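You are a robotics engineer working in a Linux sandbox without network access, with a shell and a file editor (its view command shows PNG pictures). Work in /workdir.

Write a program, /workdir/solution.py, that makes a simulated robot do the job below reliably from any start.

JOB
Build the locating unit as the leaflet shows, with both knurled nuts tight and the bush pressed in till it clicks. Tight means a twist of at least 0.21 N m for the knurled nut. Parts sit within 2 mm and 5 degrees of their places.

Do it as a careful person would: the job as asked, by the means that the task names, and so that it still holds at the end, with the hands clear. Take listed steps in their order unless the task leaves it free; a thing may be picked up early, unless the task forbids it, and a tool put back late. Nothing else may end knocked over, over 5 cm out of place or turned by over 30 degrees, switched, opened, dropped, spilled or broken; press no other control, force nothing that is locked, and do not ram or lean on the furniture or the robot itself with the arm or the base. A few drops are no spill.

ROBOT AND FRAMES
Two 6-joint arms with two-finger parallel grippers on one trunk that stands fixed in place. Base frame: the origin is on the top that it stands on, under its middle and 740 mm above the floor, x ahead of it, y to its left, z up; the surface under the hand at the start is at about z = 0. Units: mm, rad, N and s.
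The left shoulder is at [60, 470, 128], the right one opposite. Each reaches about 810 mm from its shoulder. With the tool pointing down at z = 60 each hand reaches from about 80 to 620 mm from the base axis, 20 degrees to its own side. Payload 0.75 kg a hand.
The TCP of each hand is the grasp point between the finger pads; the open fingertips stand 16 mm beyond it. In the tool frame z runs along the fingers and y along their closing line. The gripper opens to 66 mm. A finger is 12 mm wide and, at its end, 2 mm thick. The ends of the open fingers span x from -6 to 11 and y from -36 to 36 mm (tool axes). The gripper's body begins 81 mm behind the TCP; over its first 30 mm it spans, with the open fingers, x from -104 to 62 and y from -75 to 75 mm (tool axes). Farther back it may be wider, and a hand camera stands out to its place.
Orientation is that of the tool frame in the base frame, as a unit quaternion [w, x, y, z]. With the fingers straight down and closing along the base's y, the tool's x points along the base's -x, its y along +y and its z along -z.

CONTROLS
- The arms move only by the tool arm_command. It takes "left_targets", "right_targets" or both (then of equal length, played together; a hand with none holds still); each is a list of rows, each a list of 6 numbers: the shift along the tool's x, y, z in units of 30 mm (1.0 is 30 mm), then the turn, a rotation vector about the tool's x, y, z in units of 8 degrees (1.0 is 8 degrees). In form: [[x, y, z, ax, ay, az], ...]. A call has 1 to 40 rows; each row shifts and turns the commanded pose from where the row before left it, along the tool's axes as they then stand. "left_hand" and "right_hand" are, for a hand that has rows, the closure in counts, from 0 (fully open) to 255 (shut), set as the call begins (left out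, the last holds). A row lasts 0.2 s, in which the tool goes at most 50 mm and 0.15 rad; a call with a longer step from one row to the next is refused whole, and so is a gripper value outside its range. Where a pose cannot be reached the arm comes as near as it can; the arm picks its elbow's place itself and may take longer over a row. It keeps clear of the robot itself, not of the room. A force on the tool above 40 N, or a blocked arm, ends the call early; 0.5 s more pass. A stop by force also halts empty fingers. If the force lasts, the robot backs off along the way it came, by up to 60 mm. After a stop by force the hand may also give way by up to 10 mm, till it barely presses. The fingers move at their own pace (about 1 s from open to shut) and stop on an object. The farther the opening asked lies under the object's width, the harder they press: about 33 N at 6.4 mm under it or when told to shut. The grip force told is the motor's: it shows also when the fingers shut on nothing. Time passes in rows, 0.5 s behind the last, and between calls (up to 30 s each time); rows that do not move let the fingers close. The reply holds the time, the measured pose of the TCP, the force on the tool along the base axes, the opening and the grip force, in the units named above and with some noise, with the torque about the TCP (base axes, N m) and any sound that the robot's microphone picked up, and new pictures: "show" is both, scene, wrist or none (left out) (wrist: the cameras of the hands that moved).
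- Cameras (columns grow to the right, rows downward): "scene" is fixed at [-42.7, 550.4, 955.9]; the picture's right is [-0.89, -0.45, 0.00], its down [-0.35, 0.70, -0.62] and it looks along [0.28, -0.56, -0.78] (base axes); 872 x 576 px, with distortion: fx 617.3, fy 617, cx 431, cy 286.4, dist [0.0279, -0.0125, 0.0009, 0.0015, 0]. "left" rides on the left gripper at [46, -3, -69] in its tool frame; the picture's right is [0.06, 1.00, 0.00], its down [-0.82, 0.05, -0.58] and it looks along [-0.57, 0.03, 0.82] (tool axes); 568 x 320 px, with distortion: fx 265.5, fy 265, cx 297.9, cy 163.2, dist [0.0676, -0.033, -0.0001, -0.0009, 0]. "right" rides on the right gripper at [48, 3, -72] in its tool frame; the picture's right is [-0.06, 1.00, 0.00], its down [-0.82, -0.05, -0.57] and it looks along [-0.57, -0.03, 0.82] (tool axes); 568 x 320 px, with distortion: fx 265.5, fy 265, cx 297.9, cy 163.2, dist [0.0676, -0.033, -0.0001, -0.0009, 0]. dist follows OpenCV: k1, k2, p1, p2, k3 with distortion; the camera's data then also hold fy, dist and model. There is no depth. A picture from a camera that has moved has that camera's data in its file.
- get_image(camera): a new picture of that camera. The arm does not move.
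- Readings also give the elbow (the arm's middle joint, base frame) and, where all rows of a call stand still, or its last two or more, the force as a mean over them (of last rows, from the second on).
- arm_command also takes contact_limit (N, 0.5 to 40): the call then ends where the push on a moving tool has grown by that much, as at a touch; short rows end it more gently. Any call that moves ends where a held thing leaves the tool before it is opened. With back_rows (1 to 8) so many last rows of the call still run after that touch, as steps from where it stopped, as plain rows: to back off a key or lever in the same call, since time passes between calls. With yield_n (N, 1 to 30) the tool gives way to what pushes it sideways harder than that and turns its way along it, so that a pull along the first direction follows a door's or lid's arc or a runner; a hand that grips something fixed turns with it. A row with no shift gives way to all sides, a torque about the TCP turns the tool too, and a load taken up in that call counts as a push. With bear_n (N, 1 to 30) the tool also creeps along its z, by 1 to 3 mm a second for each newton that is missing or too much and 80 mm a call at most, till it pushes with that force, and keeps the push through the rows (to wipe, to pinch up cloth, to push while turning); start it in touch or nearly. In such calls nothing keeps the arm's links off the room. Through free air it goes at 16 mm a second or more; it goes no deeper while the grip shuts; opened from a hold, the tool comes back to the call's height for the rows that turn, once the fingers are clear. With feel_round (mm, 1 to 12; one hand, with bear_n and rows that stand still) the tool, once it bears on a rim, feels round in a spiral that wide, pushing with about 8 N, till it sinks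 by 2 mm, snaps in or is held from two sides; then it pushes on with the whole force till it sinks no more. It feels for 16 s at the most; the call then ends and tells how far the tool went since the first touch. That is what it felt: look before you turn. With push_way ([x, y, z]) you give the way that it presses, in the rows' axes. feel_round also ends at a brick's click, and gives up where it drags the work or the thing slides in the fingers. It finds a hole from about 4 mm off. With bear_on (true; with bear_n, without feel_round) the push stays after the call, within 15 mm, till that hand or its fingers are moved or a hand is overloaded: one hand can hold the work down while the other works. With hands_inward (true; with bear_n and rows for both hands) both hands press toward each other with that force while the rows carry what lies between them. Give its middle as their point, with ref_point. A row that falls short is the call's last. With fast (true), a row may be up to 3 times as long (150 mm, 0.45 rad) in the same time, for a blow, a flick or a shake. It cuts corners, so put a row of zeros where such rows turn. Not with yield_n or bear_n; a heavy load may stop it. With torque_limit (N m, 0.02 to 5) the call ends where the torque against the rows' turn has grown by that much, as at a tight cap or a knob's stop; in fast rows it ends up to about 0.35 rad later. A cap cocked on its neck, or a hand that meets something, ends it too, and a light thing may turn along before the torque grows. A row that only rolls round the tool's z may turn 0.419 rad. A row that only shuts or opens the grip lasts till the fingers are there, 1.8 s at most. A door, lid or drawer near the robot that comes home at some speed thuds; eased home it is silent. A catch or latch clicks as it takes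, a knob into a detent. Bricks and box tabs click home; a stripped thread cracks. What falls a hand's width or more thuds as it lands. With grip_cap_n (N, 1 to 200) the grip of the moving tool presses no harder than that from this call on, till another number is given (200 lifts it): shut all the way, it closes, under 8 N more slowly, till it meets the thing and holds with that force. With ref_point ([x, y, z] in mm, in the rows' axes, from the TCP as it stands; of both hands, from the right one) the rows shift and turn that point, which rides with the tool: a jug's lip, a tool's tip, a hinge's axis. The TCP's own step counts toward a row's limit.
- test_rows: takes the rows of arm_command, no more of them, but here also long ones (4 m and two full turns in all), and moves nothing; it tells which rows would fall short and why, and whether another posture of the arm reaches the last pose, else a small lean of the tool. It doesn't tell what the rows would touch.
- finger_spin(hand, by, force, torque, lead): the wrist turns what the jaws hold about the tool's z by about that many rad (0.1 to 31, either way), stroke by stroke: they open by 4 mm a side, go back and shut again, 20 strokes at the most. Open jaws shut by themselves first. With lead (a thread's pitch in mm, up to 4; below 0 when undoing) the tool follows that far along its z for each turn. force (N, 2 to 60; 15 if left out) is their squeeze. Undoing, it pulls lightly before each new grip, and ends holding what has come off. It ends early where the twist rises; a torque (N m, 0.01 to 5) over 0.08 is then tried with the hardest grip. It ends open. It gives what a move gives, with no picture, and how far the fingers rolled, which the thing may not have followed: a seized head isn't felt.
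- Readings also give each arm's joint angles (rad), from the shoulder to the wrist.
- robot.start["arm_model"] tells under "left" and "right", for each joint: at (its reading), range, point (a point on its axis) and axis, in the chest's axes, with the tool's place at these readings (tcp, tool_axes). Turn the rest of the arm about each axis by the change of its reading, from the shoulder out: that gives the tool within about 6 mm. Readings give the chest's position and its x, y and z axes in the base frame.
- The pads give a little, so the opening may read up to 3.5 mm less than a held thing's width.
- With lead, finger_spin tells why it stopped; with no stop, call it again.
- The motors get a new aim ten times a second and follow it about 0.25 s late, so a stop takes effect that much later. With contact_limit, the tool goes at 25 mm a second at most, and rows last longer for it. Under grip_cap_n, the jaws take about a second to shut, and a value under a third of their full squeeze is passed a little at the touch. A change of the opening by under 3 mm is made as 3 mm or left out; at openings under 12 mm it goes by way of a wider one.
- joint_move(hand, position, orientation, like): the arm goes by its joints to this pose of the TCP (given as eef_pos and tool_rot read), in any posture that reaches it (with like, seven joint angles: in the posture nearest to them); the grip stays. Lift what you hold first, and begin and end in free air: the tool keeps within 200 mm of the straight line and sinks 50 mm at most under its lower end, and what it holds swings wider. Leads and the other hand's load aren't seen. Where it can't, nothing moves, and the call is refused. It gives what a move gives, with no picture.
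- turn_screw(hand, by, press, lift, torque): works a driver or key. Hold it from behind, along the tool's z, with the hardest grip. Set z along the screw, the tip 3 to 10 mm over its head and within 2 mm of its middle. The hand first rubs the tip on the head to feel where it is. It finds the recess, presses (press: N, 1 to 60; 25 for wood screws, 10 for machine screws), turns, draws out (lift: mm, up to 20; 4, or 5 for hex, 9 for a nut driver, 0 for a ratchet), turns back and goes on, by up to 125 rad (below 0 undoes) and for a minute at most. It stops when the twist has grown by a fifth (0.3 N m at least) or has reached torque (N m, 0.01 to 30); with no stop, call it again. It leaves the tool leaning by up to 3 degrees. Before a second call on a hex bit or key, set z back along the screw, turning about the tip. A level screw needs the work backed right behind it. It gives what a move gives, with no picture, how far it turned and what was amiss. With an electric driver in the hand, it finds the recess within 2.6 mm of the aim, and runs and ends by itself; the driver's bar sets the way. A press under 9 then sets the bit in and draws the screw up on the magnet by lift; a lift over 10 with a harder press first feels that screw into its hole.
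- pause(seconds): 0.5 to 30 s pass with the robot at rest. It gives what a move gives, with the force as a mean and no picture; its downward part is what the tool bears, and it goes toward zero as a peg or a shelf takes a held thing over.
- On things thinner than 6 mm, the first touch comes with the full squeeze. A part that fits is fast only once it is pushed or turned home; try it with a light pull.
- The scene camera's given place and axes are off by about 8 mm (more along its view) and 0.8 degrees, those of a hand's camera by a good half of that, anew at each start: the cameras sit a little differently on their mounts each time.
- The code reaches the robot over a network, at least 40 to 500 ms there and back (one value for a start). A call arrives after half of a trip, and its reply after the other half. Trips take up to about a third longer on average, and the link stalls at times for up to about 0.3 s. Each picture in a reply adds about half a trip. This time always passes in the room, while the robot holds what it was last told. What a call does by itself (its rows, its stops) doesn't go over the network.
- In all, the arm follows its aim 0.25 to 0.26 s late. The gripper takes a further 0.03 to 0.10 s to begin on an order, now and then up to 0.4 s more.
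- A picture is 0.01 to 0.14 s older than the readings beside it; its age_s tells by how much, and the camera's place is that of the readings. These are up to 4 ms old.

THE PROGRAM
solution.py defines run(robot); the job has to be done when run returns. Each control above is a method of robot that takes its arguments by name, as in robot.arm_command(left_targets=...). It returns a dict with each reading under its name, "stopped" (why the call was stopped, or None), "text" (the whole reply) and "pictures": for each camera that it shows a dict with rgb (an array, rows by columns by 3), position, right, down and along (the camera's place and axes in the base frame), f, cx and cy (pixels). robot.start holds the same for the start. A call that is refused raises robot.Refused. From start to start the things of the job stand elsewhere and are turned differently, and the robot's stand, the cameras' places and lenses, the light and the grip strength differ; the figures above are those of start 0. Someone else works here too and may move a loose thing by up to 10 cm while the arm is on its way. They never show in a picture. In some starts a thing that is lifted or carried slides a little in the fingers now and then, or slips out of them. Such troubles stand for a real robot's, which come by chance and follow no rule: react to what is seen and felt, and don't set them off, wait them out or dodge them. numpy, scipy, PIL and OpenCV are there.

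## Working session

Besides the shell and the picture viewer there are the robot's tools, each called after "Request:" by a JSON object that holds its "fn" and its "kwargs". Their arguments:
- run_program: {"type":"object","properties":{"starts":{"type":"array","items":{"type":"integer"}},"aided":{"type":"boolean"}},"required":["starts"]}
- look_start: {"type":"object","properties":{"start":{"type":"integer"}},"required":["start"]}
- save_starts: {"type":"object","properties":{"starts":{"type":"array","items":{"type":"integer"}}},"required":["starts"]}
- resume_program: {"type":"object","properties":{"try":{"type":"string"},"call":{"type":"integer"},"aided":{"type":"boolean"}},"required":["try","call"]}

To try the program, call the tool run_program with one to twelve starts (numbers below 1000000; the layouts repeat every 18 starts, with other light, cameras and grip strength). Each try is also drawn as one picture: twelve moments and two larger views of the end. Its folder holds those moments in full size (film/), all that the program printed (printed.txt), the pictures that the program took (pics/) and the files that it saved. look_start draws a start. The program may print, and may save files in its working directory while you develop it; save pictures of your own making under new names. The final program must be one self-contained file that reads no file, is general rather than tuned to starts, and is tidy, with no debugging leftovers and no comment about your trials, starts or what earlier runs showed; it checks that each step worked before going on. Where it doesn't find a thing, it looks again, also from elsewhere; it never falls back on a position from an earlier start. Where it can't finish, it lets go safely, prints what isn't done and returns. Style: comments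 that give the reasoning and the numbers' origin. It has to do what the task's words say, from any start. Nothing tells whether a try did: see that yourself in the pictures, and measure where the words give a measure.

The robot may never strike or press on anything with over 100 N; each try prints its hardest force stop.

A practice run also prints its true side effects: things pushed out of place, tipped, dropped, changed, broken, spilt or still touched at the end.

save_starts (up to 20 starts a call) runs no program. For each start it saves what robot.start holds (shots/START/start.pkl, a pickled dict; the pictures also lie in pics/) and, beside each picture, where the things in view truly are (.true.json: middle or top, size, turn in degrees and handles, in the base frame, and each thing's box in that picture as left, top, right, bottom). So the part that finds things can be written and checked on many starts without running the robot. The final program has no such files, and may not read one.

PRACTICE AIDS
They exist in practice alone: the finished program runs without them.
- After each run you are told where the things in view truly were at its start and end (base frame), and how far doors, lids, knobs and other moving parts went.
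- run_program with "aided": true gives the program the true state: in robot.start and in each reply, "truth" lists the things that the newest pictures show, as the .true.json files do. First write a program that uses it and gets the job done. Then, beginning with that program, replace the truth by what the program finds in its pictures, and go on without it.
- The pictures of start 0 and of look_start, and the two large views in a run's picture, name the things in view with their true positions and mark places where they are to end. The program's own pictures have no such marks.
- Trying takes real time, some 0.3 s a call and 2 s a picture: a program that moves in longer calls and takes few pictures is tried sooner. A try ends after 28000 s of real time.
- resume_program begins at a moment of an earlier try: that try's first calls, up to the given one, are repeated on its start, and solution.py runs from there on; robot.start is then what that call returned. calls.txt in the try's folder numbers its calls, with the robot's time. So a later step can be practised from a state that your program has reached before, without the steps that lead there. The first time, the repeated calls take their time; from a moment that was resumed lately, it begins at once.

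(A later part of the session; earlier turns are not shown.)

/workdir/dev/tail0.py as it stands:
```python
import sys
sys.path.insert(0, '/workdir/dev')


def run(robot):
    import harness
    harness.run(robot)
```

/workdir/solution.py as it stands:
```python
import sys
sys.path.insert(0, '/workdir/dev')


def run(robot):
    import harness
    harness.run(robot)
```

```bash
cd /workdir && wc -l src/*.py && cat dev/cfg.py && cat build.sh
```

```text
   113 src/a_geometry.py
   216 src/b_shapes.py
   218 src/c_vision.py
   352 src/d_world.py
   302 src/e_arm.py
   169 src/f_plan.py
   666 src/g_job.py
  2036 total
import S, numpy as np, traceback
RESUME=None   # path of a checkpoint
UPTO=99
def DROPS(start): return 0    # chance of a forced drop in a carry
def MAXCALLS(start): return 750
def install(H):
    use=S.Bench.use
    def _use(s,arm):
        if H.G['n']>MAXCALLS(H.G.get('start')): raise S.Stuck('call limit of the harness')
        return use(s,arm)
    S.Bench.use=_use
    do=S.Job.do
    def _do(s,step):
        H.checkpoint(step.kind); do(s,step)
        t=min(H.truth_of(step.kind),key=lambda t:np.linalg.norm(np.array(t[0][:2])-step.part.pose[:2,3]),default=None)
        H.print('   TRUTH',step.kind,t,'seat',s.seat(step)[:3,3].round(1))
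    S.Job.do=_do
class Dropper:
    """opens the fingers at a random row of a carry"""
    def __init__(s,H,robot,p): s.H,s.r,s.p,s.rng=H,robot,p,np.random.default_rng(H.G['start']); s.start,s.Refused=robot.start,robot.Refused
    def __getattr__(s,n): return getattr(s.r,n)
    def __reduce__(s): return (type(None),())
    def arm_command(s,**k):
        h='left' if 'left_targets' in k else 'right'; job=s.H.G['job']; arm=job.arms[h=='right']; rows=k[h+'_targets']
        if arm.held and len(rows)>17 and k['show']=='wrist' and s.rng.random()<s.p:
            n=int(s.rng.integers(2,len(rows)-3)); s.r.arm_command(**{h+'_targets':rows[:n]},show='none')
            s.r.arm_command(**{h+'_targets':rows[n:n+2],h+'_hand':int(max(0,255*(1-(arm.width+7)/66.4)))},show='none')
            r=s.r.arm_command(**{h+'_targets':[[0]*6],h+'_hand':255},show='wrist')
            s.H.print('FORCED DROP',arm.held.kind,'row',n,'of',len(rows),'at',r[h+'_eef_pos'],s.H.truth_of(arm.held.kind))
            return dict(r,stopped='forced drop')
        return s.r.arm_command(**k)
def main(H,robot):
    if DROPS(H.G['start']): robot=Dropper(H,robot,DROPS(H.G['start']))
    job=H.restore(RESUME,robot) if RESUME else S.Job(robot)
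    try:
        if RESUME: H.G['n']=int(RESUME.split('/')[-1][:-4])
        else: job.prepare(); H.report(job,H.G['start']); H.print('prepared at %.0f s'%H.G['t'],job.missing(S.WANTED))
        for step in job.steps[:UPTO]:
            if not step.done: job.do(step)
        H.checkpoint('end'); H.print('ALL DONE at %.0f s'%H.G['t'])
    except (S.Trouble,S.Stuck) as e: H.print('STOPPED',e)
    job.leave()
#!/bin/bash
# build.sh: joins src/*.py into dev/S.py and (without the "# dbg" lines) solution.py; "build.sh dev" puts the dev harness into solution.py instead
cd /workdir; cat src/[a-z]_*.py > dev/S.py
grep -v '# dbg$' dev/S.py > dev/clean.py
if [ -n "$1" ]; then cp dev/tail0.py solution.py; else cp dev/clean.py solution.py; fi
python -c "import ast;ast.parse(open('dev/S.py').read());ast.parse(open('dev/clean.py').read())"
```

```bash
cd /workdir && cat src/a_geometry.py src/b_shapes.py
```

```text
"""Builds the locating unit: dowels, riser, blue and red shim, retainer, washers, nuts, bush, ring, pin.

The arms' readings are off by several degrees while the fits have a few tenths of a millimetre of play, so
everything rests on the cameras. Each thing has a small model whose edges are fitted to the pictures, and one
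Kalman filter holds the poses of all things together with the errors of the joints and of the camera mounts.
Before a part is put in, the part and its seat are measured in the same picture, where those errors cancel.

Units are mm, rad and N. A pose is a 4 x 4 matrix; a twist is a shift followed by a rotation vector.
"""
import copy
import itertools
from contextlib import suppress
from functools import cached_property

import cv2
import numpy as np

DEG = np.pi / 180
HANDS = ('left', 'right')


# ---------------------------------------------------------------------------------------------- rigid motions

def rot_y(angle):
    c, s = np.cos(angle), np.sin(angle)
    return np.stack([c, 0 * c, s, 0 * c, 1 + 0 * c, 0 * c, -s, 0 * c, c], -1).reshape(np.shape(c) + (3, 3))


def rot_z(angle):
    c, s = np.cos(angle), np.sin(angle)
    return np.stack([c, -s, 0 * c, s, c, 0 * c, 0 * c, 0 * c, 1 + 0 * c], -1).reshape(np.shape(c) + (3, 3))


def pose(place=(0, 0, 0), rotation=np.eye(3)):
    matrix = np.zeros(np.shape(rotation)[:-2] + (4, 4))
    matrix[..., :3, :3], matrix[..., :3, 3], matrix[..., 3, 3] = rotation, place, 1
    return matrix


def inverse(matrix):
    return pose(-matrix[:3, :3].T @ matrix[:3, 3], matrix[:3, :3].T)


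def apply(matrix, points):
    return np.asarray(points, float) @ matrix[:3, :3].T + matrix[:3, 3]


def raised(matrix, height):
    return pose((0, 0, height)) @ matrix


def moved(matrix, twist):
    """The pose after a twist along its own axes."""
    return matrix @ pose(twist[:3], cv2.Rodrigues(np.array(twist[3:], float))[0])


def between(first, second):
    """The twist that takes the first pose to the second."""
    step = inverse(first) @ second
    return np.r_[step[:3, 3], cv2.Rodrigues(step[:3, :3].copy())[0].ravel()]


def adjoint(matrix):
    """Carries a small twist from a pose's own axes to those of its parent."""
    result = np.zeros((6, 6))
    result[:3, :3] = result[3:, 3:] = matrix[:3, :3]
    result[:3, 3:] = np.cross(matrix[:3, 3], matrix[:3, :3].T).T
    return result


def heading(vector):
    return np.arctan2(vector[1], vector[0])


def unit(vectors):
    return vectors / (np.linalg.norm(vectors, axis=-1, keepdims=True) + 1e-12)


# ---------------------------------------------------------------------------------------------- the arms' build

DOWN = np.diag([-1.0, 1.0, -1.0])
SHOULDER = {'left': np.array([60.0, 470.0, 128.0]), 'right': np.array([60.0, -470.0, 128.0])}
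# From robot.start['arm_model']: the elbow lies 300 mm along and 60 mm off the upper arm, the wrist 300 mm
# farther on, and the TCP 199.7 mm beyond the wrist.
UPPER_ARM, ELBOW_OFFSET, FOREARM, HAND = np.hypot(300, 60), np.arctan2(60, 300), 300.0, 199.7


def links(hand, q):
    """Each joint's axis and a point on it (waist, shoulder, elbow, forearm, pitch, roll), and the tool's pose."""
    waist = rot_z(q[0])
    elbow = SHOULDER[hand] + (waist @ rot_y(q[1] + ELBOW_OFFSET))[:, 2] * UPPER_ARM
    forearm = waist @ rot_y(q[1] + q[2]) @ rot_z(q[3])
    wrist = elbow + forearm[:, 2] * FOREARM
    tool = forearm @ rot_y(q[4]) @ rot_z(q[5])
    axes = np.array([waist[:, 2], waist[:, 1], waist[:, 1], forearm[:, 2], forearm[:, 1], tool[:, 2]])
    points = np.array([SHOULDER[hand], SHOULDER[hand], elbow, wrist, wrist, wrist])
    return axes, points, pose(wrist + tool[:, 2] * HAND, tool)


def forward(hand, q):
    return links(hand, q)[2]


def joints_for(hand, tool):
    """Joint angles for a tool pose or an array of them, elbow up. Beyond the reach the arm is stretched out toward it."""
    x, y, z = np.moveaxis(tool[..., :3, 3] - tool[..., :3, 2] * HAND - SHOULDER[hand], -1, 0)
    bend = np.arccos(np.clip((x * x + y * y + z * z - UPPER_ARM ** 2 - FOREARM ** 2) / (2 * UPPER_ARM * FOREARM), -1, 1))
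    upper = np.arctan2(np.hypot(x, y), z) - np.arctan2(FOREARM * np.sin(bend), UPPER_ARM + FOREARM * np.cos(bend))
    rest = (rot_z(np.arctan2(y, x)) @ rot_y(upper + bend)).swapaxes(-1, -2) @ tool[..., :3, :3]
    return np.stack([np.arctan2(y, x), upper - ELBOW_OFFSET, bend + ELBOW_OFFSET, np.arctan2(rest[..., 1, 2], rest[..., 0, 2]),
                     np.arccos(np.clip(rest[..., 2, 2], -1, 1)), np.arctan2(rest[..., 2, 1], -rest[..., 2, 0])], -1)


# ---------------------------------------------------------------------------------------------- models of the things

def line(start, end, spacing=3.5):
    """Edge samples, each a point and a tangent."""
    start, end = np.array(start, float), np.array(end, float)
    count = max(2, round(np.linalg.norm(end - start) / spacing))
    along = (np.arange(count)[:, None] + 0.5) / count
    return np.c_[start + along * (end - start), np.tile(unit(end - start), (count, 1))]


def outline(corners, spacing=3.5):
    return np.vstack([line(a, b, spacing) for a, b in zip(corners, corners[1:] + corners[:1])])


def rectangle(half_x, half_y, z, x=0, spacing=3.5):
    return outline([(x + i * half_x, j * half_y, z) for i, j in ((-1, -1), (1, -1), (1, 1), (-1, 1))], spacing)


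def circle(radius, z, x=0, y=0, count=16):
    angles = np.linspace(0, 2 * np.pi, max(count, round(3 * radius)), endpoint=False)
    c, s = np.cos(angles), np.sin(angles)
    return np.c_[x + radius * c, y + radius * s, z + 0 * c, -s, c, 0 * c]


def block(half_x, half_y, height, x=0):
    """A solid: its middle's pose, its half sizes, and whether it is round about its z."""
    return pose((x, 0, height / 2)), (half_x, half_y, height / 2), False


def cylinder(radius, bottom, top, x=0, y=0):
    return pose((x, y, (bottom + top) / 2)), (radius, radius, (top - bottom) / 2), True


class Solids:
    """Blocks and cylinders, for lines of sight and for distances."""

    def __init__(self, solids):
        self.inverses = np.array([inverse(middle) for middle, _, _ in solids]).reshape(-1, 4, 4)
        self.halves = np.array([half for _, half, _ in solids], float).reshape(-1, 1, 3)
        self.round = np.array([is_round for _, _, is_round in solids], bool).reshape(-1, 1)

    def _local(self, points):
        return points @ self.inverses[:, :3, :3].transpose(0, 2, 1) + self.inverses[:, None, :3, 3]

    def hide(self, points, eye, margin=-0.5):
        """Which points are hidden from the eye. With the solids shrunk a little, their own edges are not."""
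        half = self.halves + margin
        start = self._local(points)
        way = self._local(eye[None]) - start + 1e-9
        one, other = (-half - start) / way, (half - start) / way
        enter, leave = np.minimum(one, other).max(2), np.maximum(one, other).min(2)
        square = (way[..., :2] ** 2).sum(2)
        nearest = -(start[..., :2] * way[..., :2]).sum(2) / square
        chord = np.sqrt(np.maximum(nearest ** 2 - ((start[..., :2] ** 2).sum(2) - half[..., 0] ** 2) / square, 0))
        enter = np.where(self.round, np.maximum(enter, nearest - chord), enter)
        leave = np.where(self.round, np.minimum(leave, nearest + chord), leave)
        return (np.minimum(leave, 1) > np.maximum(enter, 0)).any(0)

    def distance(self, points):
        """From each point to the nearest solid; below zero inside."""
        local = self._local(points)
        out = np.abs(local) - self.halves
        radial = np.hypot(local[..., 0], local[..., 1]) - self.halves[..., 0]
        out[..., 0] = np.where(self.round, radial, out[..., 0])
        out[..., 1] = np.where(self.round, -1e3, out[..., 1])
        return (np.linalg.norm(np.maximum(out, 0), axis=2) + np.minimum(out.max(2), 0)).min(0, initial=1e3)


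class Shape:
    """A thing's solids, edges and colour, with the origin in the middle of its underside.

    turned holds (x, y, profile of radii and heights) of its round portions, whose outline depends on the view;
    skin holds points that show its colour, beside points that don't; period is the turn after which it looks
    alike (0 if it is round); contrast scales how strong an edge has to be; deck is the height of its flat top.
    """

    own = np.eye(4)    # the part's own frame, which differs once it has toppled
    by_hue, slack = False, 0.0    # whether its edges are sought in the picture's hue, and how many mm they may be off

    def __init__(self, solids=(), edges=(), turned=(), skin=(), beside=(), colour=None, period=0.0, contrast=1.0, deck=0.0):
        self.solids, self.colour, self.period, self.contrast, self.deck = list(solids), colour, period, contrast, deck
        self.fixed_edges = np.vstack([np.zeros((0, 6)), *edges])
        self.skin, self.beside = (np.vstack([np.zeros((0, 6)), *samples])[:, :3] for samples in (skin, beside))
        flanks = [np.zeros((0, 5))]
        for x, y, profile in turned:
            for (r0, z0), (r1, z1) in zip(profile, profile[1:]):
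                if z1 > z0:
                    self.solids.append(cylinder(min(r0, r1), z0, z1, x, y))
                    flanks += [[x, y, r, z, (r1 - r0) / (z1 - z0)] for r, _, z, *_ in line((r0, 0, z0), (r1, 0, z1), 2.2)]
        self.flanks = np.vstack(flanks)
        self.body = Solids(self.solids)
        self.radius = np.linalg.norm(self.fixed_edges[:, :2], axis=1).max(initial=0)

    def edges(self, eye):
        """The edge samples that the thing itself doesn't hide from an eye given in its own frame.

        A last column is 1 for a true edge and 0 for the outline of a round flank.
        """
        x, y, radius, z, slope = self.flanks.T
        grazing = (radius + slope * (eye[2] - z)) / (np.hypot(eye[0] - x, eye[1] - y) + 1e-9)
        samples = [np.c_[self.fixed_edges, np.ones(len(self.fixed_edges))]]
        for side in (-1, 1):
            angle = np.arctan2(eye[1] - y, eye[0] - x) + side * np.arccos(np.clip(grazing, -1, 1))
            c, s = np.cos(angle), np.sin(angle)
            samples.append(np.c_[x + radius * c, y + radius * s, z, slope * c, slope * s, 1 + 0 * c, 0 * c][abs(grazing) < 0.9])
        samples = np.vstack(samples)
        return samples[~self.body.hide(samples[:, :3], eye)]


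class Toppled(Shape):
    """A round part that has fallen over by so many degrees. It may be given the shape that its hue shows."""

    def __init__(self, upright, angle, in_hue=None):
        rims = upright.fixed_edges[:, :3]
        own = pose(rotation=rot_y(angle * DEG)) @ pose((0, 0, -rims[:, 2].max() / 2))
        self.upright, self.own = in_hue or upright, raised(own, -apply(own, rims)[:, 2].min())
        self.by_hue, self.slack = (True, 1.0) if in_hue else (False, 0.0)
        super().__init__([(self.own @ middle, half, is_round) for middle, half, is_round in upright.solids],
                         [self._carry(self.upright.fixed_edges)], skin=[self._carry(np.tile(self.upright.skin, 2))],
                         colour=upright.colour, period=0 if angle == 180 else 2 * np.pi, contrast=self.upright.contrast)

    def _carry(self, samples):
        return np.c_[apply(self.own, samples[:, :3]), samples[:, 3:6] @ self.own[:3, :3].T, samples[:, 6:]]

    def edges(self, eye):
        return self._carry(self.upright.edges(apply(inverse(self.own), eye)))


def plate(thickness, colour, marks=(), bosses=()):
    """The plates are 124 x 40 mm, with holes for the studs and the dowels."""
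    holes = [circle(radius, thickness, side * x) for side in (-1, 1) for x, radius in ((STUD_Y, 5.7), (DOWEL_Y, 6.3))]
    corners = [line((x, y, 0), (x, y, thickness)) for x in (-61.9, 61.9) for y in (-19.9, 19.9)]
    edges = [rectangle(62, 20, thickness), rectangle(61.5, 19.5, 0), *corners, *holes, *marks]
    skin = [line((-60, y, thickness), (60, y, thickness), 10) for y in (-14, 14)]
    return Shape([block(62, 20, thickness), *bosses], edges, skin=skin, colour=colour, period=np.pi, deck=thickness)


def round_part(profile, rims, skin, colour, contrast=1.0):
    return Shape(edges=[circle(*rim, count=26) for rim in rims], turned=[(0, 0, profile)],
                 skin=[circle(*ring) for ring in skin], colour=colour, contrast=contrast)


def dowel(*marks):
    """It mirrors what is around it, so its outline is faint."""
    return round_part([(5.9, 0), (5.9, 65)], [(5.9, 1), (4.9, 65), *marks], [(6, 35), (6, 55)], 'steel', 0.6)


def leaflet():
    """A sheet of 421 x 303 mm leaning back by 30 degrees on a prop; the origin is under the sheet's middle."""
    sheet, prop = pose((-76, 0, 2), rot_y(30 * DEG)), pose((117, 0, 0), rot_y(-9 * DEG))
    face = [tuple(corner) for corner in apply(sheet, [(0, -210.5, 0), (0, 210.5, 0), (0, 210.5, 303), (0, -210.5, 303)])]
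    slabs = [(sheet @ pose((10, 0, 151)), (10, 210, 151), False), (prop @ pose((-10, 0, 132)), (10, 210, 132), False)]
    return Shape(slabs, [outline(face, 9)], colour='white', period=2 * np.pi, contrast=1.5, beside=[line((-95, -200, 0), (-95, 200, 0), 20)],
                 skin=[line(*apply(sheet, [(-1, -200, up), (-1, 200, up)]), 40) for up in (30, 120, 210, 285)])


# All sizes were measured by fitting these models to close pictures from many sides.
BASE_TOP, BOARD_TOP, RAIL_TOP, STUD_TOP = 24.0, 22.0, 20.0, 90.0
DOWEL_Y, STUD_Y = 26.0, 48.0
SHAPES = {
    'base': Shape([block(54.5, 89.5, BASE_TOP)],
                  [rectangle(54.3, 89.2, BASE_TOP), rectangle(54.6, 89.5, 0, spacing=7), rectangle(6.9, 45, BASE_TOP, -42.1)]
                  + [circle(6.5, BASE_TOP, 0, y) for y in (-DOWEL_Y, DOWEL_Y)]
                  + [circle(3.9, STUD_TOP, 0, y) for y in (-STUD_Y, STUD_Y)]
                  + [circle(5, 28.3, x, y) for x in (-41, 41) for y in (-76, 76)],
                  turned=[(0, y, [(4.8, BASE_TOP), (4.8, STUD_TOP)]) for y in (-STUD_Y, STUD_Y)],
                  skin=[rectangle(27, 82, BASE_TOP, spacing=15), line((48, -60, BASE_TOP), (48, 60, BASE_TOP), 15)],
                  colour='steel', period=2 * np.pi, deck=BASE_TOP),
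    'board': Shape([block(130, 75, BOARD_TOP)], [rectangle(129.6, 74.6, BOARD_TOP, spacing=6), rectangle(129.6, 74.4, 0, spacing=12)],
                   skin=[rectangle(122, 67, BOARD_TOP, spacing=25), line((-100, 0, BOARD_TOP), (100, 0, BOARD_TOP), 25)],
                   beside=[rectangle(145, 90, 0, spacing=25)], colour='white', period=np.pi, deck=BOARD_TOP),
    'leaflet': leaflet(),
    'rails': Shape([block(5, 38, RAIL_TOP, x) for x in (-33, 33)]),
    'wall': Shape([block(100, 1000, 1000, 550)]),    # in the frame of the base, which is screwed to the top
    'riser': plate(30, 'yellow'),
    'blue shim': plate(5, 'blue'),
    'green shim': plate(4, 'green'),
    'red shim': plate(3, 'red'),
    'retainer': plate(14, 'black', [circle(11.5, 14), circle(14.85, 14.5), circle(18, 14.5)], [cylinder(17.5, 10, 14)]),
    'dowel': dowel(),
    'washer': round_part([(12.8, 0), (12.8, 4)], [(12.8, 0.5), (12.7, 3.9), (5.7, 4)], [(9.5, 4)], 'steel'),
    'nut': round_part([(10, 0), (10, 6), (15.05, 6), (15.05, 20)], [(5.4, 0), (9.8, 0), (14.9, 6), (14.75, 20), (5.4, 20)],
                      [(8, 0), (12.5, 6), (15.1, 13), (10, 20)], 'black'),
    'bush': round_part([(11.3, 0), (11.3, 13.5), (13.8, 13.5), (13.8, 17)], [(8.5, 0), (11.3, 1.2), (13.7, 17), (8.5, 17)],
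                       [(11, 17), (11.3, 6)], 'brass'),
    'ring': round_part([(16.9, 0), (16.9, 12)], [(16.85, 0), (16.85, 11.7), (8.4, 11.7)], [(12.7, 12)], 'orange'),
    'pin': round_part([(7.7, 0), (7.7, 27), (11.45, 27), (11.45, 56), (9, 66), (4, 74)], [(7.7, 0), (11.45, 27), (4, 74)],
                      [(11.45, 45), (10.2, 61), (6.5, 70)], 'polished'),
}
# Where parts are kept, by what lies under them: the dowels stand in holes of the board, whose dark rim shows
# better than they do, the washers lie on its posts, and the shims on two rails.
KEPT = {('dowel', 'board'): (dowel((7.6, 17)), 5.0), ('washer', 'board'): (SHAPES['washer'], 34.0),
        **{(kind, None): (SHAPES[kind], RAIL_TOP) for kind in SHAPES if 'shim' in kind}}
# How a part that has slipped out may lie: on its side or upside down. The bush's flange keeps its axis aslant.
TOPPLED = {kind: [Toppled(SHAPES[kind], angle) for angle in angles]
           for kind, angles in (('dowel', [90]), ('pin', [90]), ('ring', [90]), ('nut', [90, 180]), ('bush', [79.5, 180]))}
TOPPLED['nut'][0].colour = 'dark'    # on its side it shows mostly its knurl, which takes on the tint of the wood
# A dowel that lies on the wood mirrors it along its sides, so the steel's hue shows in a strip only 8 to 11 mm wide.
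ON_WOOD = {TOPPLED['dowel'][0]: Toppled(SHAPES['dowel'], 90, round_part(
    [(4.7, 1), (4.7, 64)], [(4.7, 1), (4.7, 64)], [(5.9, 15), (5.9, 50)], 'steel'))}
# The robot's own stand: the camera mast at the origin, and each arm's foot plate and turret.
STAND = [cylinder(50, 0, 50), cylinder(35, 50, 400, -10)] + [
    cylinder(radius, 0, top, *SHOULDER[hand][:2]) for hand in HANDS for radius, top in ((105, 15), (70, 130))]


def finger_outline(width, side):
    """A finger as its hand's camera sees it (tool frame): down its back, round its tip and up its inner edge."""
    corners = np.array([(14.79, 14.87, -15), (9.01, 2.17, 14), (7.5, 0, 15.35), (0, 0, 15.1), (-1.38, 0, 14), (-21.18, 5.53, -40)])
    return (corners + (0, width / 2, 0)) * (1, side, 1)


def fingers(width):
    outlines = [finger_outline(width, side) for side in (-1, 1)]
    return Shape(edges=[line(corners[i], corners[i + 1], 1.5) for corners in outlines for i in (0, 2, 4)], contrast=4)
```

```bash
cd /workdir && cat src/c_vision.py
```

```text
# ---------------------------------------------------------------------------------------------- pictures

# Ranges of log(red / green), log(blue / green) and log(green), each less that of the wooden top in the same
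# camera, which takes out the light and the colour cast. They were read off the things in many pictures.
COLOURS = {
    'wood': ((-0.05, 0.07), (-0.1, 0.06), (-0.6, 0.4)),
    'white': ((-0.26, -0.12), (0.17, 0.36), (-0.25, 1.0)),
    'steel': ((-0.3, -0.12), (0.19, 0.45), (-0.5, 1.0)),
    'polished': ((-0.3, 0.02), (0.0, 0.45), (-0.8, 0.8)),
    'black': ((-0.32, -0.08), (0.17, 0.5), (-2.5, -0.15)),
    'dark': ((-0.32, 0.05), (-0.08, 0.5), (-2.5, -0.6)),
    'yellow': ((-0.26, 0.1), (-2.0, -0.32), (-0.8, 0.8)),
    'brass': ((-0.2, 0.1), (-2.0, 0.3), (-0.8, 0.9)),
    'orange': ((0.2, 0.8), (-1.0, 0.05), (-1.0, 0.5)),
    'red': ((0.38, 1.5), (0.17, 0.5), (-1.3, 0.3)),
    'green': ((-1.8, -0.65), (-0.4, 0.25), (-0.6, 0.6)),
    'blue': ((-1.5, -0.48), (0.65, 1.4), (-1.2, 0.4)),
}
MIRRORS = ('steel', 'polished')    # these take on the colour of what is next to them


def sample(image, pixels, how=cv2.INTER_LINEAR):
    pixels = pixels.astype(np.float32)
    return cv2.remap(image, pixels[..., 0], pixels[..., 1], how)


class View:
    """A picture freed of its distortion. Poses are given in the camera's frame."""

    def __init__(self, picture, camera):
        self.camera = camera
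        self.focal, self.centre = np.array([picture['f'], picture['fy']]), np.array([picture['cx'], picture['cy']])
        matrix = np.array([[self.focal[0], 0, self.centre[0]], [0, self.focal[1], self.centre[1]], [0, 0, 1]])
        height, width = picture['rgb'].shape[:2]
        u, v = cv2.initUndistortRectifyMap(matrix, np.array(picture['dist'], float), None, matrix, (width, height), cv2.CV_32F)
        straight = cv2.remap(picture['rgb'].astype(np.float32), u, v, cv2.INTER_CUBIC, borderMode=cv2.BORDER_REPLICATE)
        self.image = np.maximum(cv2.GaussianBlur(straight, (0, 0), 0.7), 0)
        self.valid = ((u > 2) & (u < width - 3) & (v > 2) & (v < height - 3)).astype(np.uint8)
        self.valid[[0, -1]] = self.valid[:, [0, -1]] = 0
        self.frame = self.valid.copy()
        # Slopes are taken as a share of the brightness around, so that an edge in the shade counts as well.
        self.brightness = cv2.GaussianBlur(self.image.mean(2), (0, 0), 4) + 40
        self.slopes = [cv2.Sobel(self.image, -1, i, 1 - i, scale=1 / 8) for i in (1, 0)]
        self.wood = np.zeros(3)
        self.likeness = {}

    def project(self, points):
        return points[..., :2] / np.maximum(points[..., 2:], 1) * self.focal + self.centre

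    def shows(self, points):
        pixels = np.clip(self.project(points).round(), 0, np.array(self.valid.shape[::-1]) - 1).astype(int)
        return (self.valid[pixels[..., 1], pixels[..., 0]] > 0) & (points[..., 2] > 20)

    def normals(self, points, tangents):
        along = unit(self.project(points + 0.1 * tangents) - self.project(points))
        return np.c_[-along[:, 1], along[:, 0]]

    def variant(self, **changes):
        """A copy with some fields changed, less what was worked out from them."""
        view = copy.copy(self)
        view.__dict__ = {name: value for name, value in vars(self).items() if name not in ('ridges', 'by_hue')}
        view.__dict__.update(changes, likeness={})
        return view

    def without_fingers(self, tool, width, outline_only=False):
        """A held part lies between the fingers, so they can't hide it; for it only their outline is left out."""
        valid = self.frame.copy()
        for side in (-1, 1):
            corners = self.project(apply(tool, finger_outline(width, side)))
            # Behind its tapered end a finger widens and fills the picture's lower corner.
            back = corners[0] + 0.15 * (corners[0] - corners[1])
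            beyond = [corners[-1] + 3 * (corners[-1] - corners[-2]), (back[0] + side * 900, 2000), back + (side * 900, -150), back]
            polygon = [np.vstack([corners, beyond]).round().astype(np.int32)]
            if not outline_only:
                cv2.fillPoly(valid, polygon, 0)
            cv2.polylines(valid, polygon, True, 0, 5 if outline_only else 7)
        return self.variant(valid=valid)

    @cached_property
    def by_hue(self):
        """The view with the edges of its hue alone. Steel stands out from the wood in it, and its highlights don't."""
        hue = cv2.GaussianBlur(self.tints[..., 0] - self.tints[..., 1], (0, 0), 0.7)
        slopes = [cv2.Sobel(hue, -1, i, 1 - i, scale=1 / 8) * self.brightness for i in (1, 0)]
        return self.variant(slopes=[np.dstack([slope, 0 * slope]) for slope in slopes])

    @cached_property
    def tints(self):
        red, green, blue = np.log(self.image + 10).transpose(2, 0, 1)
        return np.dstack([red - green, blue - green, green])

    def like(self, colour):
        """How well each pixel fits a colour, from 0 to 1."""
        if colour not in self.likeness:
            low, high = np.array(COLOURS[colour]).T + self.wood
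            outside = np.maximum(np.maximum(low - self.tints, self.tints - high), 0) / (0.06, 0.08, 0.15)
            self.likeness[colour] = (np.exp(-0.5 * (outside ** 2).sum(2)) * self.valid).astype(np.float32)
        return self.likeness[colour]

    @staticmethod
    def strength(contrast):
        """Grain and noise stay under about 1.5 % of the brightness a pixel; 5 % is a clear edge."""
        return np.clip((contrast - 0.015) / 0.035, 0, 1)

    @cached_property
    def ridges(self):
        """Thin edges as vectors at twice their angle, so that clutter of all directions sums to nothing."""
        across, down = self.slopes
        double = np.dstack([(across ** 2 - down ** 2).sum(2), 2 * (across * down).sum(2)])
        size = np.sqrt(np.linalg.norm(double, axis=2))
        angle = 0.5 * np.arctan2(double[..., 1], double[..., 0])
        grid, step = np.dstack(np.indices(size.shape)[::-1]), np.dstack([np.cos(angle), np.sin(angle)])
        crest = (size >= sample(size, grid + step)) & (size > sample(size, grid - step))
        return (unit(double) * (self.strength(size / self.brightness) * crest * self.valid)[..., None]).astype(np.float32)

    def crossings(self, pixels, normals, reach, contrast):
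        """The edges met along each normal: their offsets in pixels and their strengths."""
        offsets = np.arange(-reach, reach + 0.1, 0.5)
        path = pixels[:, None] + offsets[:, None] * normals[:, None]
        across, down = (sample(slope, path, cv2.INTER_CUBIC) for slope in self.slopes)
        nx, ny = normals.T[:, :, None, None]
        size, skew = np.linalg.norm(across * nx + down * ny, axis=2), np.linalg.norm(across * ny - down * nx, axis=2)
        before, here, after = size[:, :-2], size[:, 1:-1], size[:, 2:]
        crest = (here > before) & (here >= after) & (here > 1.6 * skew[:, 1:-1])
        crest &= sample(self.valid, path[:, 1:-1], cv2.INTER_NEAREST) > 0
        peak = np.clip(0.25 * (before - after) / np.minimum(before - 2 * here + after, -1e-6), -0.5, 0.5)
        return offsets[1:-1] + peak, crest * self.strength(here / contrast / np.maximum(sample(self.brightness, path[:, 1:-1]), 40))


class Match:
    """A shape fitted to the edges in a view.

    It starts from one pose and is held near the expected one by that pose's covariance. The outcome: pose,
    information (what the picture alone tells about it), seen (the share of its edges in sight), quality (the
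    share of those that were found), rims (the same without the flanks, which fit as well when the thing slides
    along them) and colour (how well its skin has the right one).
    """

    def __init__(self, view, shape, start, expected, covariance, others, reach):
        view = view.by_hue if shape.by_hue else view
        self.view, self.shape, self.pose = view, shape, start
        self.seen = self.quality = self.rims = self.colour = self.strain = 0.0
        firmness = np.linalg.inv(covariance)
        # Each sample is drawn to the edges near it; "near" narrows from the reach down to under a pixel, or the slack.
        slack = max(1.0, shape.slack * view.focal[0] / max(start[2, 3], 50))
        for widths in np.geomspace(max(reach / 2, slack), 0.7 * slack, 12).reshape(4, 3):
            samples = shape.edges(inverse(self.pose)[:3, 3])
            in_sight = self._in_sight(samples[:, :3], others)
            self.seen, samples = in_sight.sum() / max(len(samples), 1), samples[in_sight]
            if len(samples) < 10:
                self.seen = 0.0
                return
            points, rotation = apply(self.pose, samples[:, :3]), self.pose[:3, :3]
            pixels, normals = view.project(points), view.normals(points, samples[:, 3:6] @ rotation.T)
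            pull = normals * view.focal / points[:, 2:]
            pull = np.c_[pull, -(pull * points[:, :2]).sum(1) / points[:, 2]] @ rotation
            jacobian = np.c_[pull, np.cross(samples[:, :3], pull)]
            offsets, strengths = view.crossings(pixels, normals, np.ceil(2 * widths[0]) + 1, shape.contrast)
            # Neighbouring samples err alike, so all together count as 40 at most, of half a pixel each.
            trust = min(1, 40 / len(samples), len(np.unique(pixels // 3, axis=0)) / len(samples)) / (0.5 * slack) ** 2
            step, strain = np.zeros(6), between(expected, self.pose)
            for width in np.repeat(widths, 2):
                near = strengths * np.exp(-0.5 * ((offsets - (jacobian @ step)[:, None]) / width) ** 2)
                total = near.sum(1) + 1e-9
                weighted = jacobian.T * (trust * total / (total + 0.25))
                self.information, pull = weighted @ jacobian, weighted @ ((near * offsets).sum(1) / total)
                step = np.linalg.solve(self.information + firmness, pull - firmness @ strain)
            self.pose, self.pull = moved(self.pose, step), pull - self.information @ step
        found = (strengths * (abs(offsets - (jacobian @ step)[:, None]) < slack)).max(1)
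        self.quality, self.rims = found.mean(), found @ samples[:, 6] / max(samples[:, 6].sum(), 1)
        self.strain = np.sqrt((strain + step) @ firmness @ (strain + step))
        self.colour = self._likeness(shape.skin, others, 1) * (1 - self._likeness(shape.beside, others, 0))

    def _likeness(self, points, others, unseen):
        points = points[~self.shape.body.hide(points, inverse(self.pose)[:3, 3])]
        points = apply(self.pose, points[self._in_sight(points, others)])
        return sample(self.view.like(self.shape.colour), self.view.project(points)[None]).mean() if len(points) else unseen

    @property
    def merit(self):
        return (self.quality + self.rims) / 2 * (0.5 + 0.5 * self.colour) * min(1, 0.5 + self.seen) - 0.01 * self.strain

    @property
    def convincing(self):
        return self.seen > 0.15 and self.quality > 0.5 and self.strain < 6 and (self.colour > 0.4 or self.shape.colour in MIRRORS)

    def _in_sight(self, points, others):
        points = apply(self.pose, points)
        return self.view.shows(points) & ~others.hide(points, np.zeros(3))


def best_shifts(view, shape, starts, plane, radius):
    """Slides each start pose over a disc in a plane (two unit vectors); gives (score, pose), the best first."""
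    view = view.by_hue if shape.by_hue else view
    pixel = max(starts[0][2, 3], 50) / view.focal[0]
    blur = float(np.clip(radius / pixel / 8, 1.5, 5).round(0))
    key = ('ridges', blur)
    if key not in view.likeness:
        view.likeness[key] = cv2.GaussianBlur(view.ridges, (0, 0), blur) * np.float32(2.5 * blur)
    steps = np.arange(-radius, radius + 1e-6, radius / np.ceil(radius / (1.4 * blur * pixel)))
    shifts = np.array([(a, b) for a in steps for b in steps if np.hypot(a, b) <= radius + 1e-6]) @ plane
    found = []
    for start in starts:
        eye = inverse(start)[:3, 3]
        samples = shape.edges(eye)
        samples = samples[::len(samples) // 130 + 1]
        points = apply(start, samples[:, :3])
        nx, ny = view.normals(points, samples[:, 3:6] @ start[:3, :3].T).T
        ridges = sample(view.likeness[key], view.project(points + shifts[:, None]))
        scores = np.minimum(ridges[..., 0] * (nx * nx - ny * ny) + ridges[..., 1] * 2 * nx * ny, 1).mean(1)
        skin = apply(start, shape.skin[~shape.body.hide(shape.skin, eye)])
        if len(skin):
            scores *= 0.2 + sample(view.like(shape.colour), view.project(skin + shifts[:, None])).mean(1)
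        if len(shape.beside):
            scores *= 1 - sample(view.like(shape.colour), view.project(apply(start, shape.beside) + shifts[:, None])).mean(1)
        found.append((scores.max(), pose(shifts[scores.argmax()]) @ start))
    return sorted(found, key=lambda entry: -entry[0])
```

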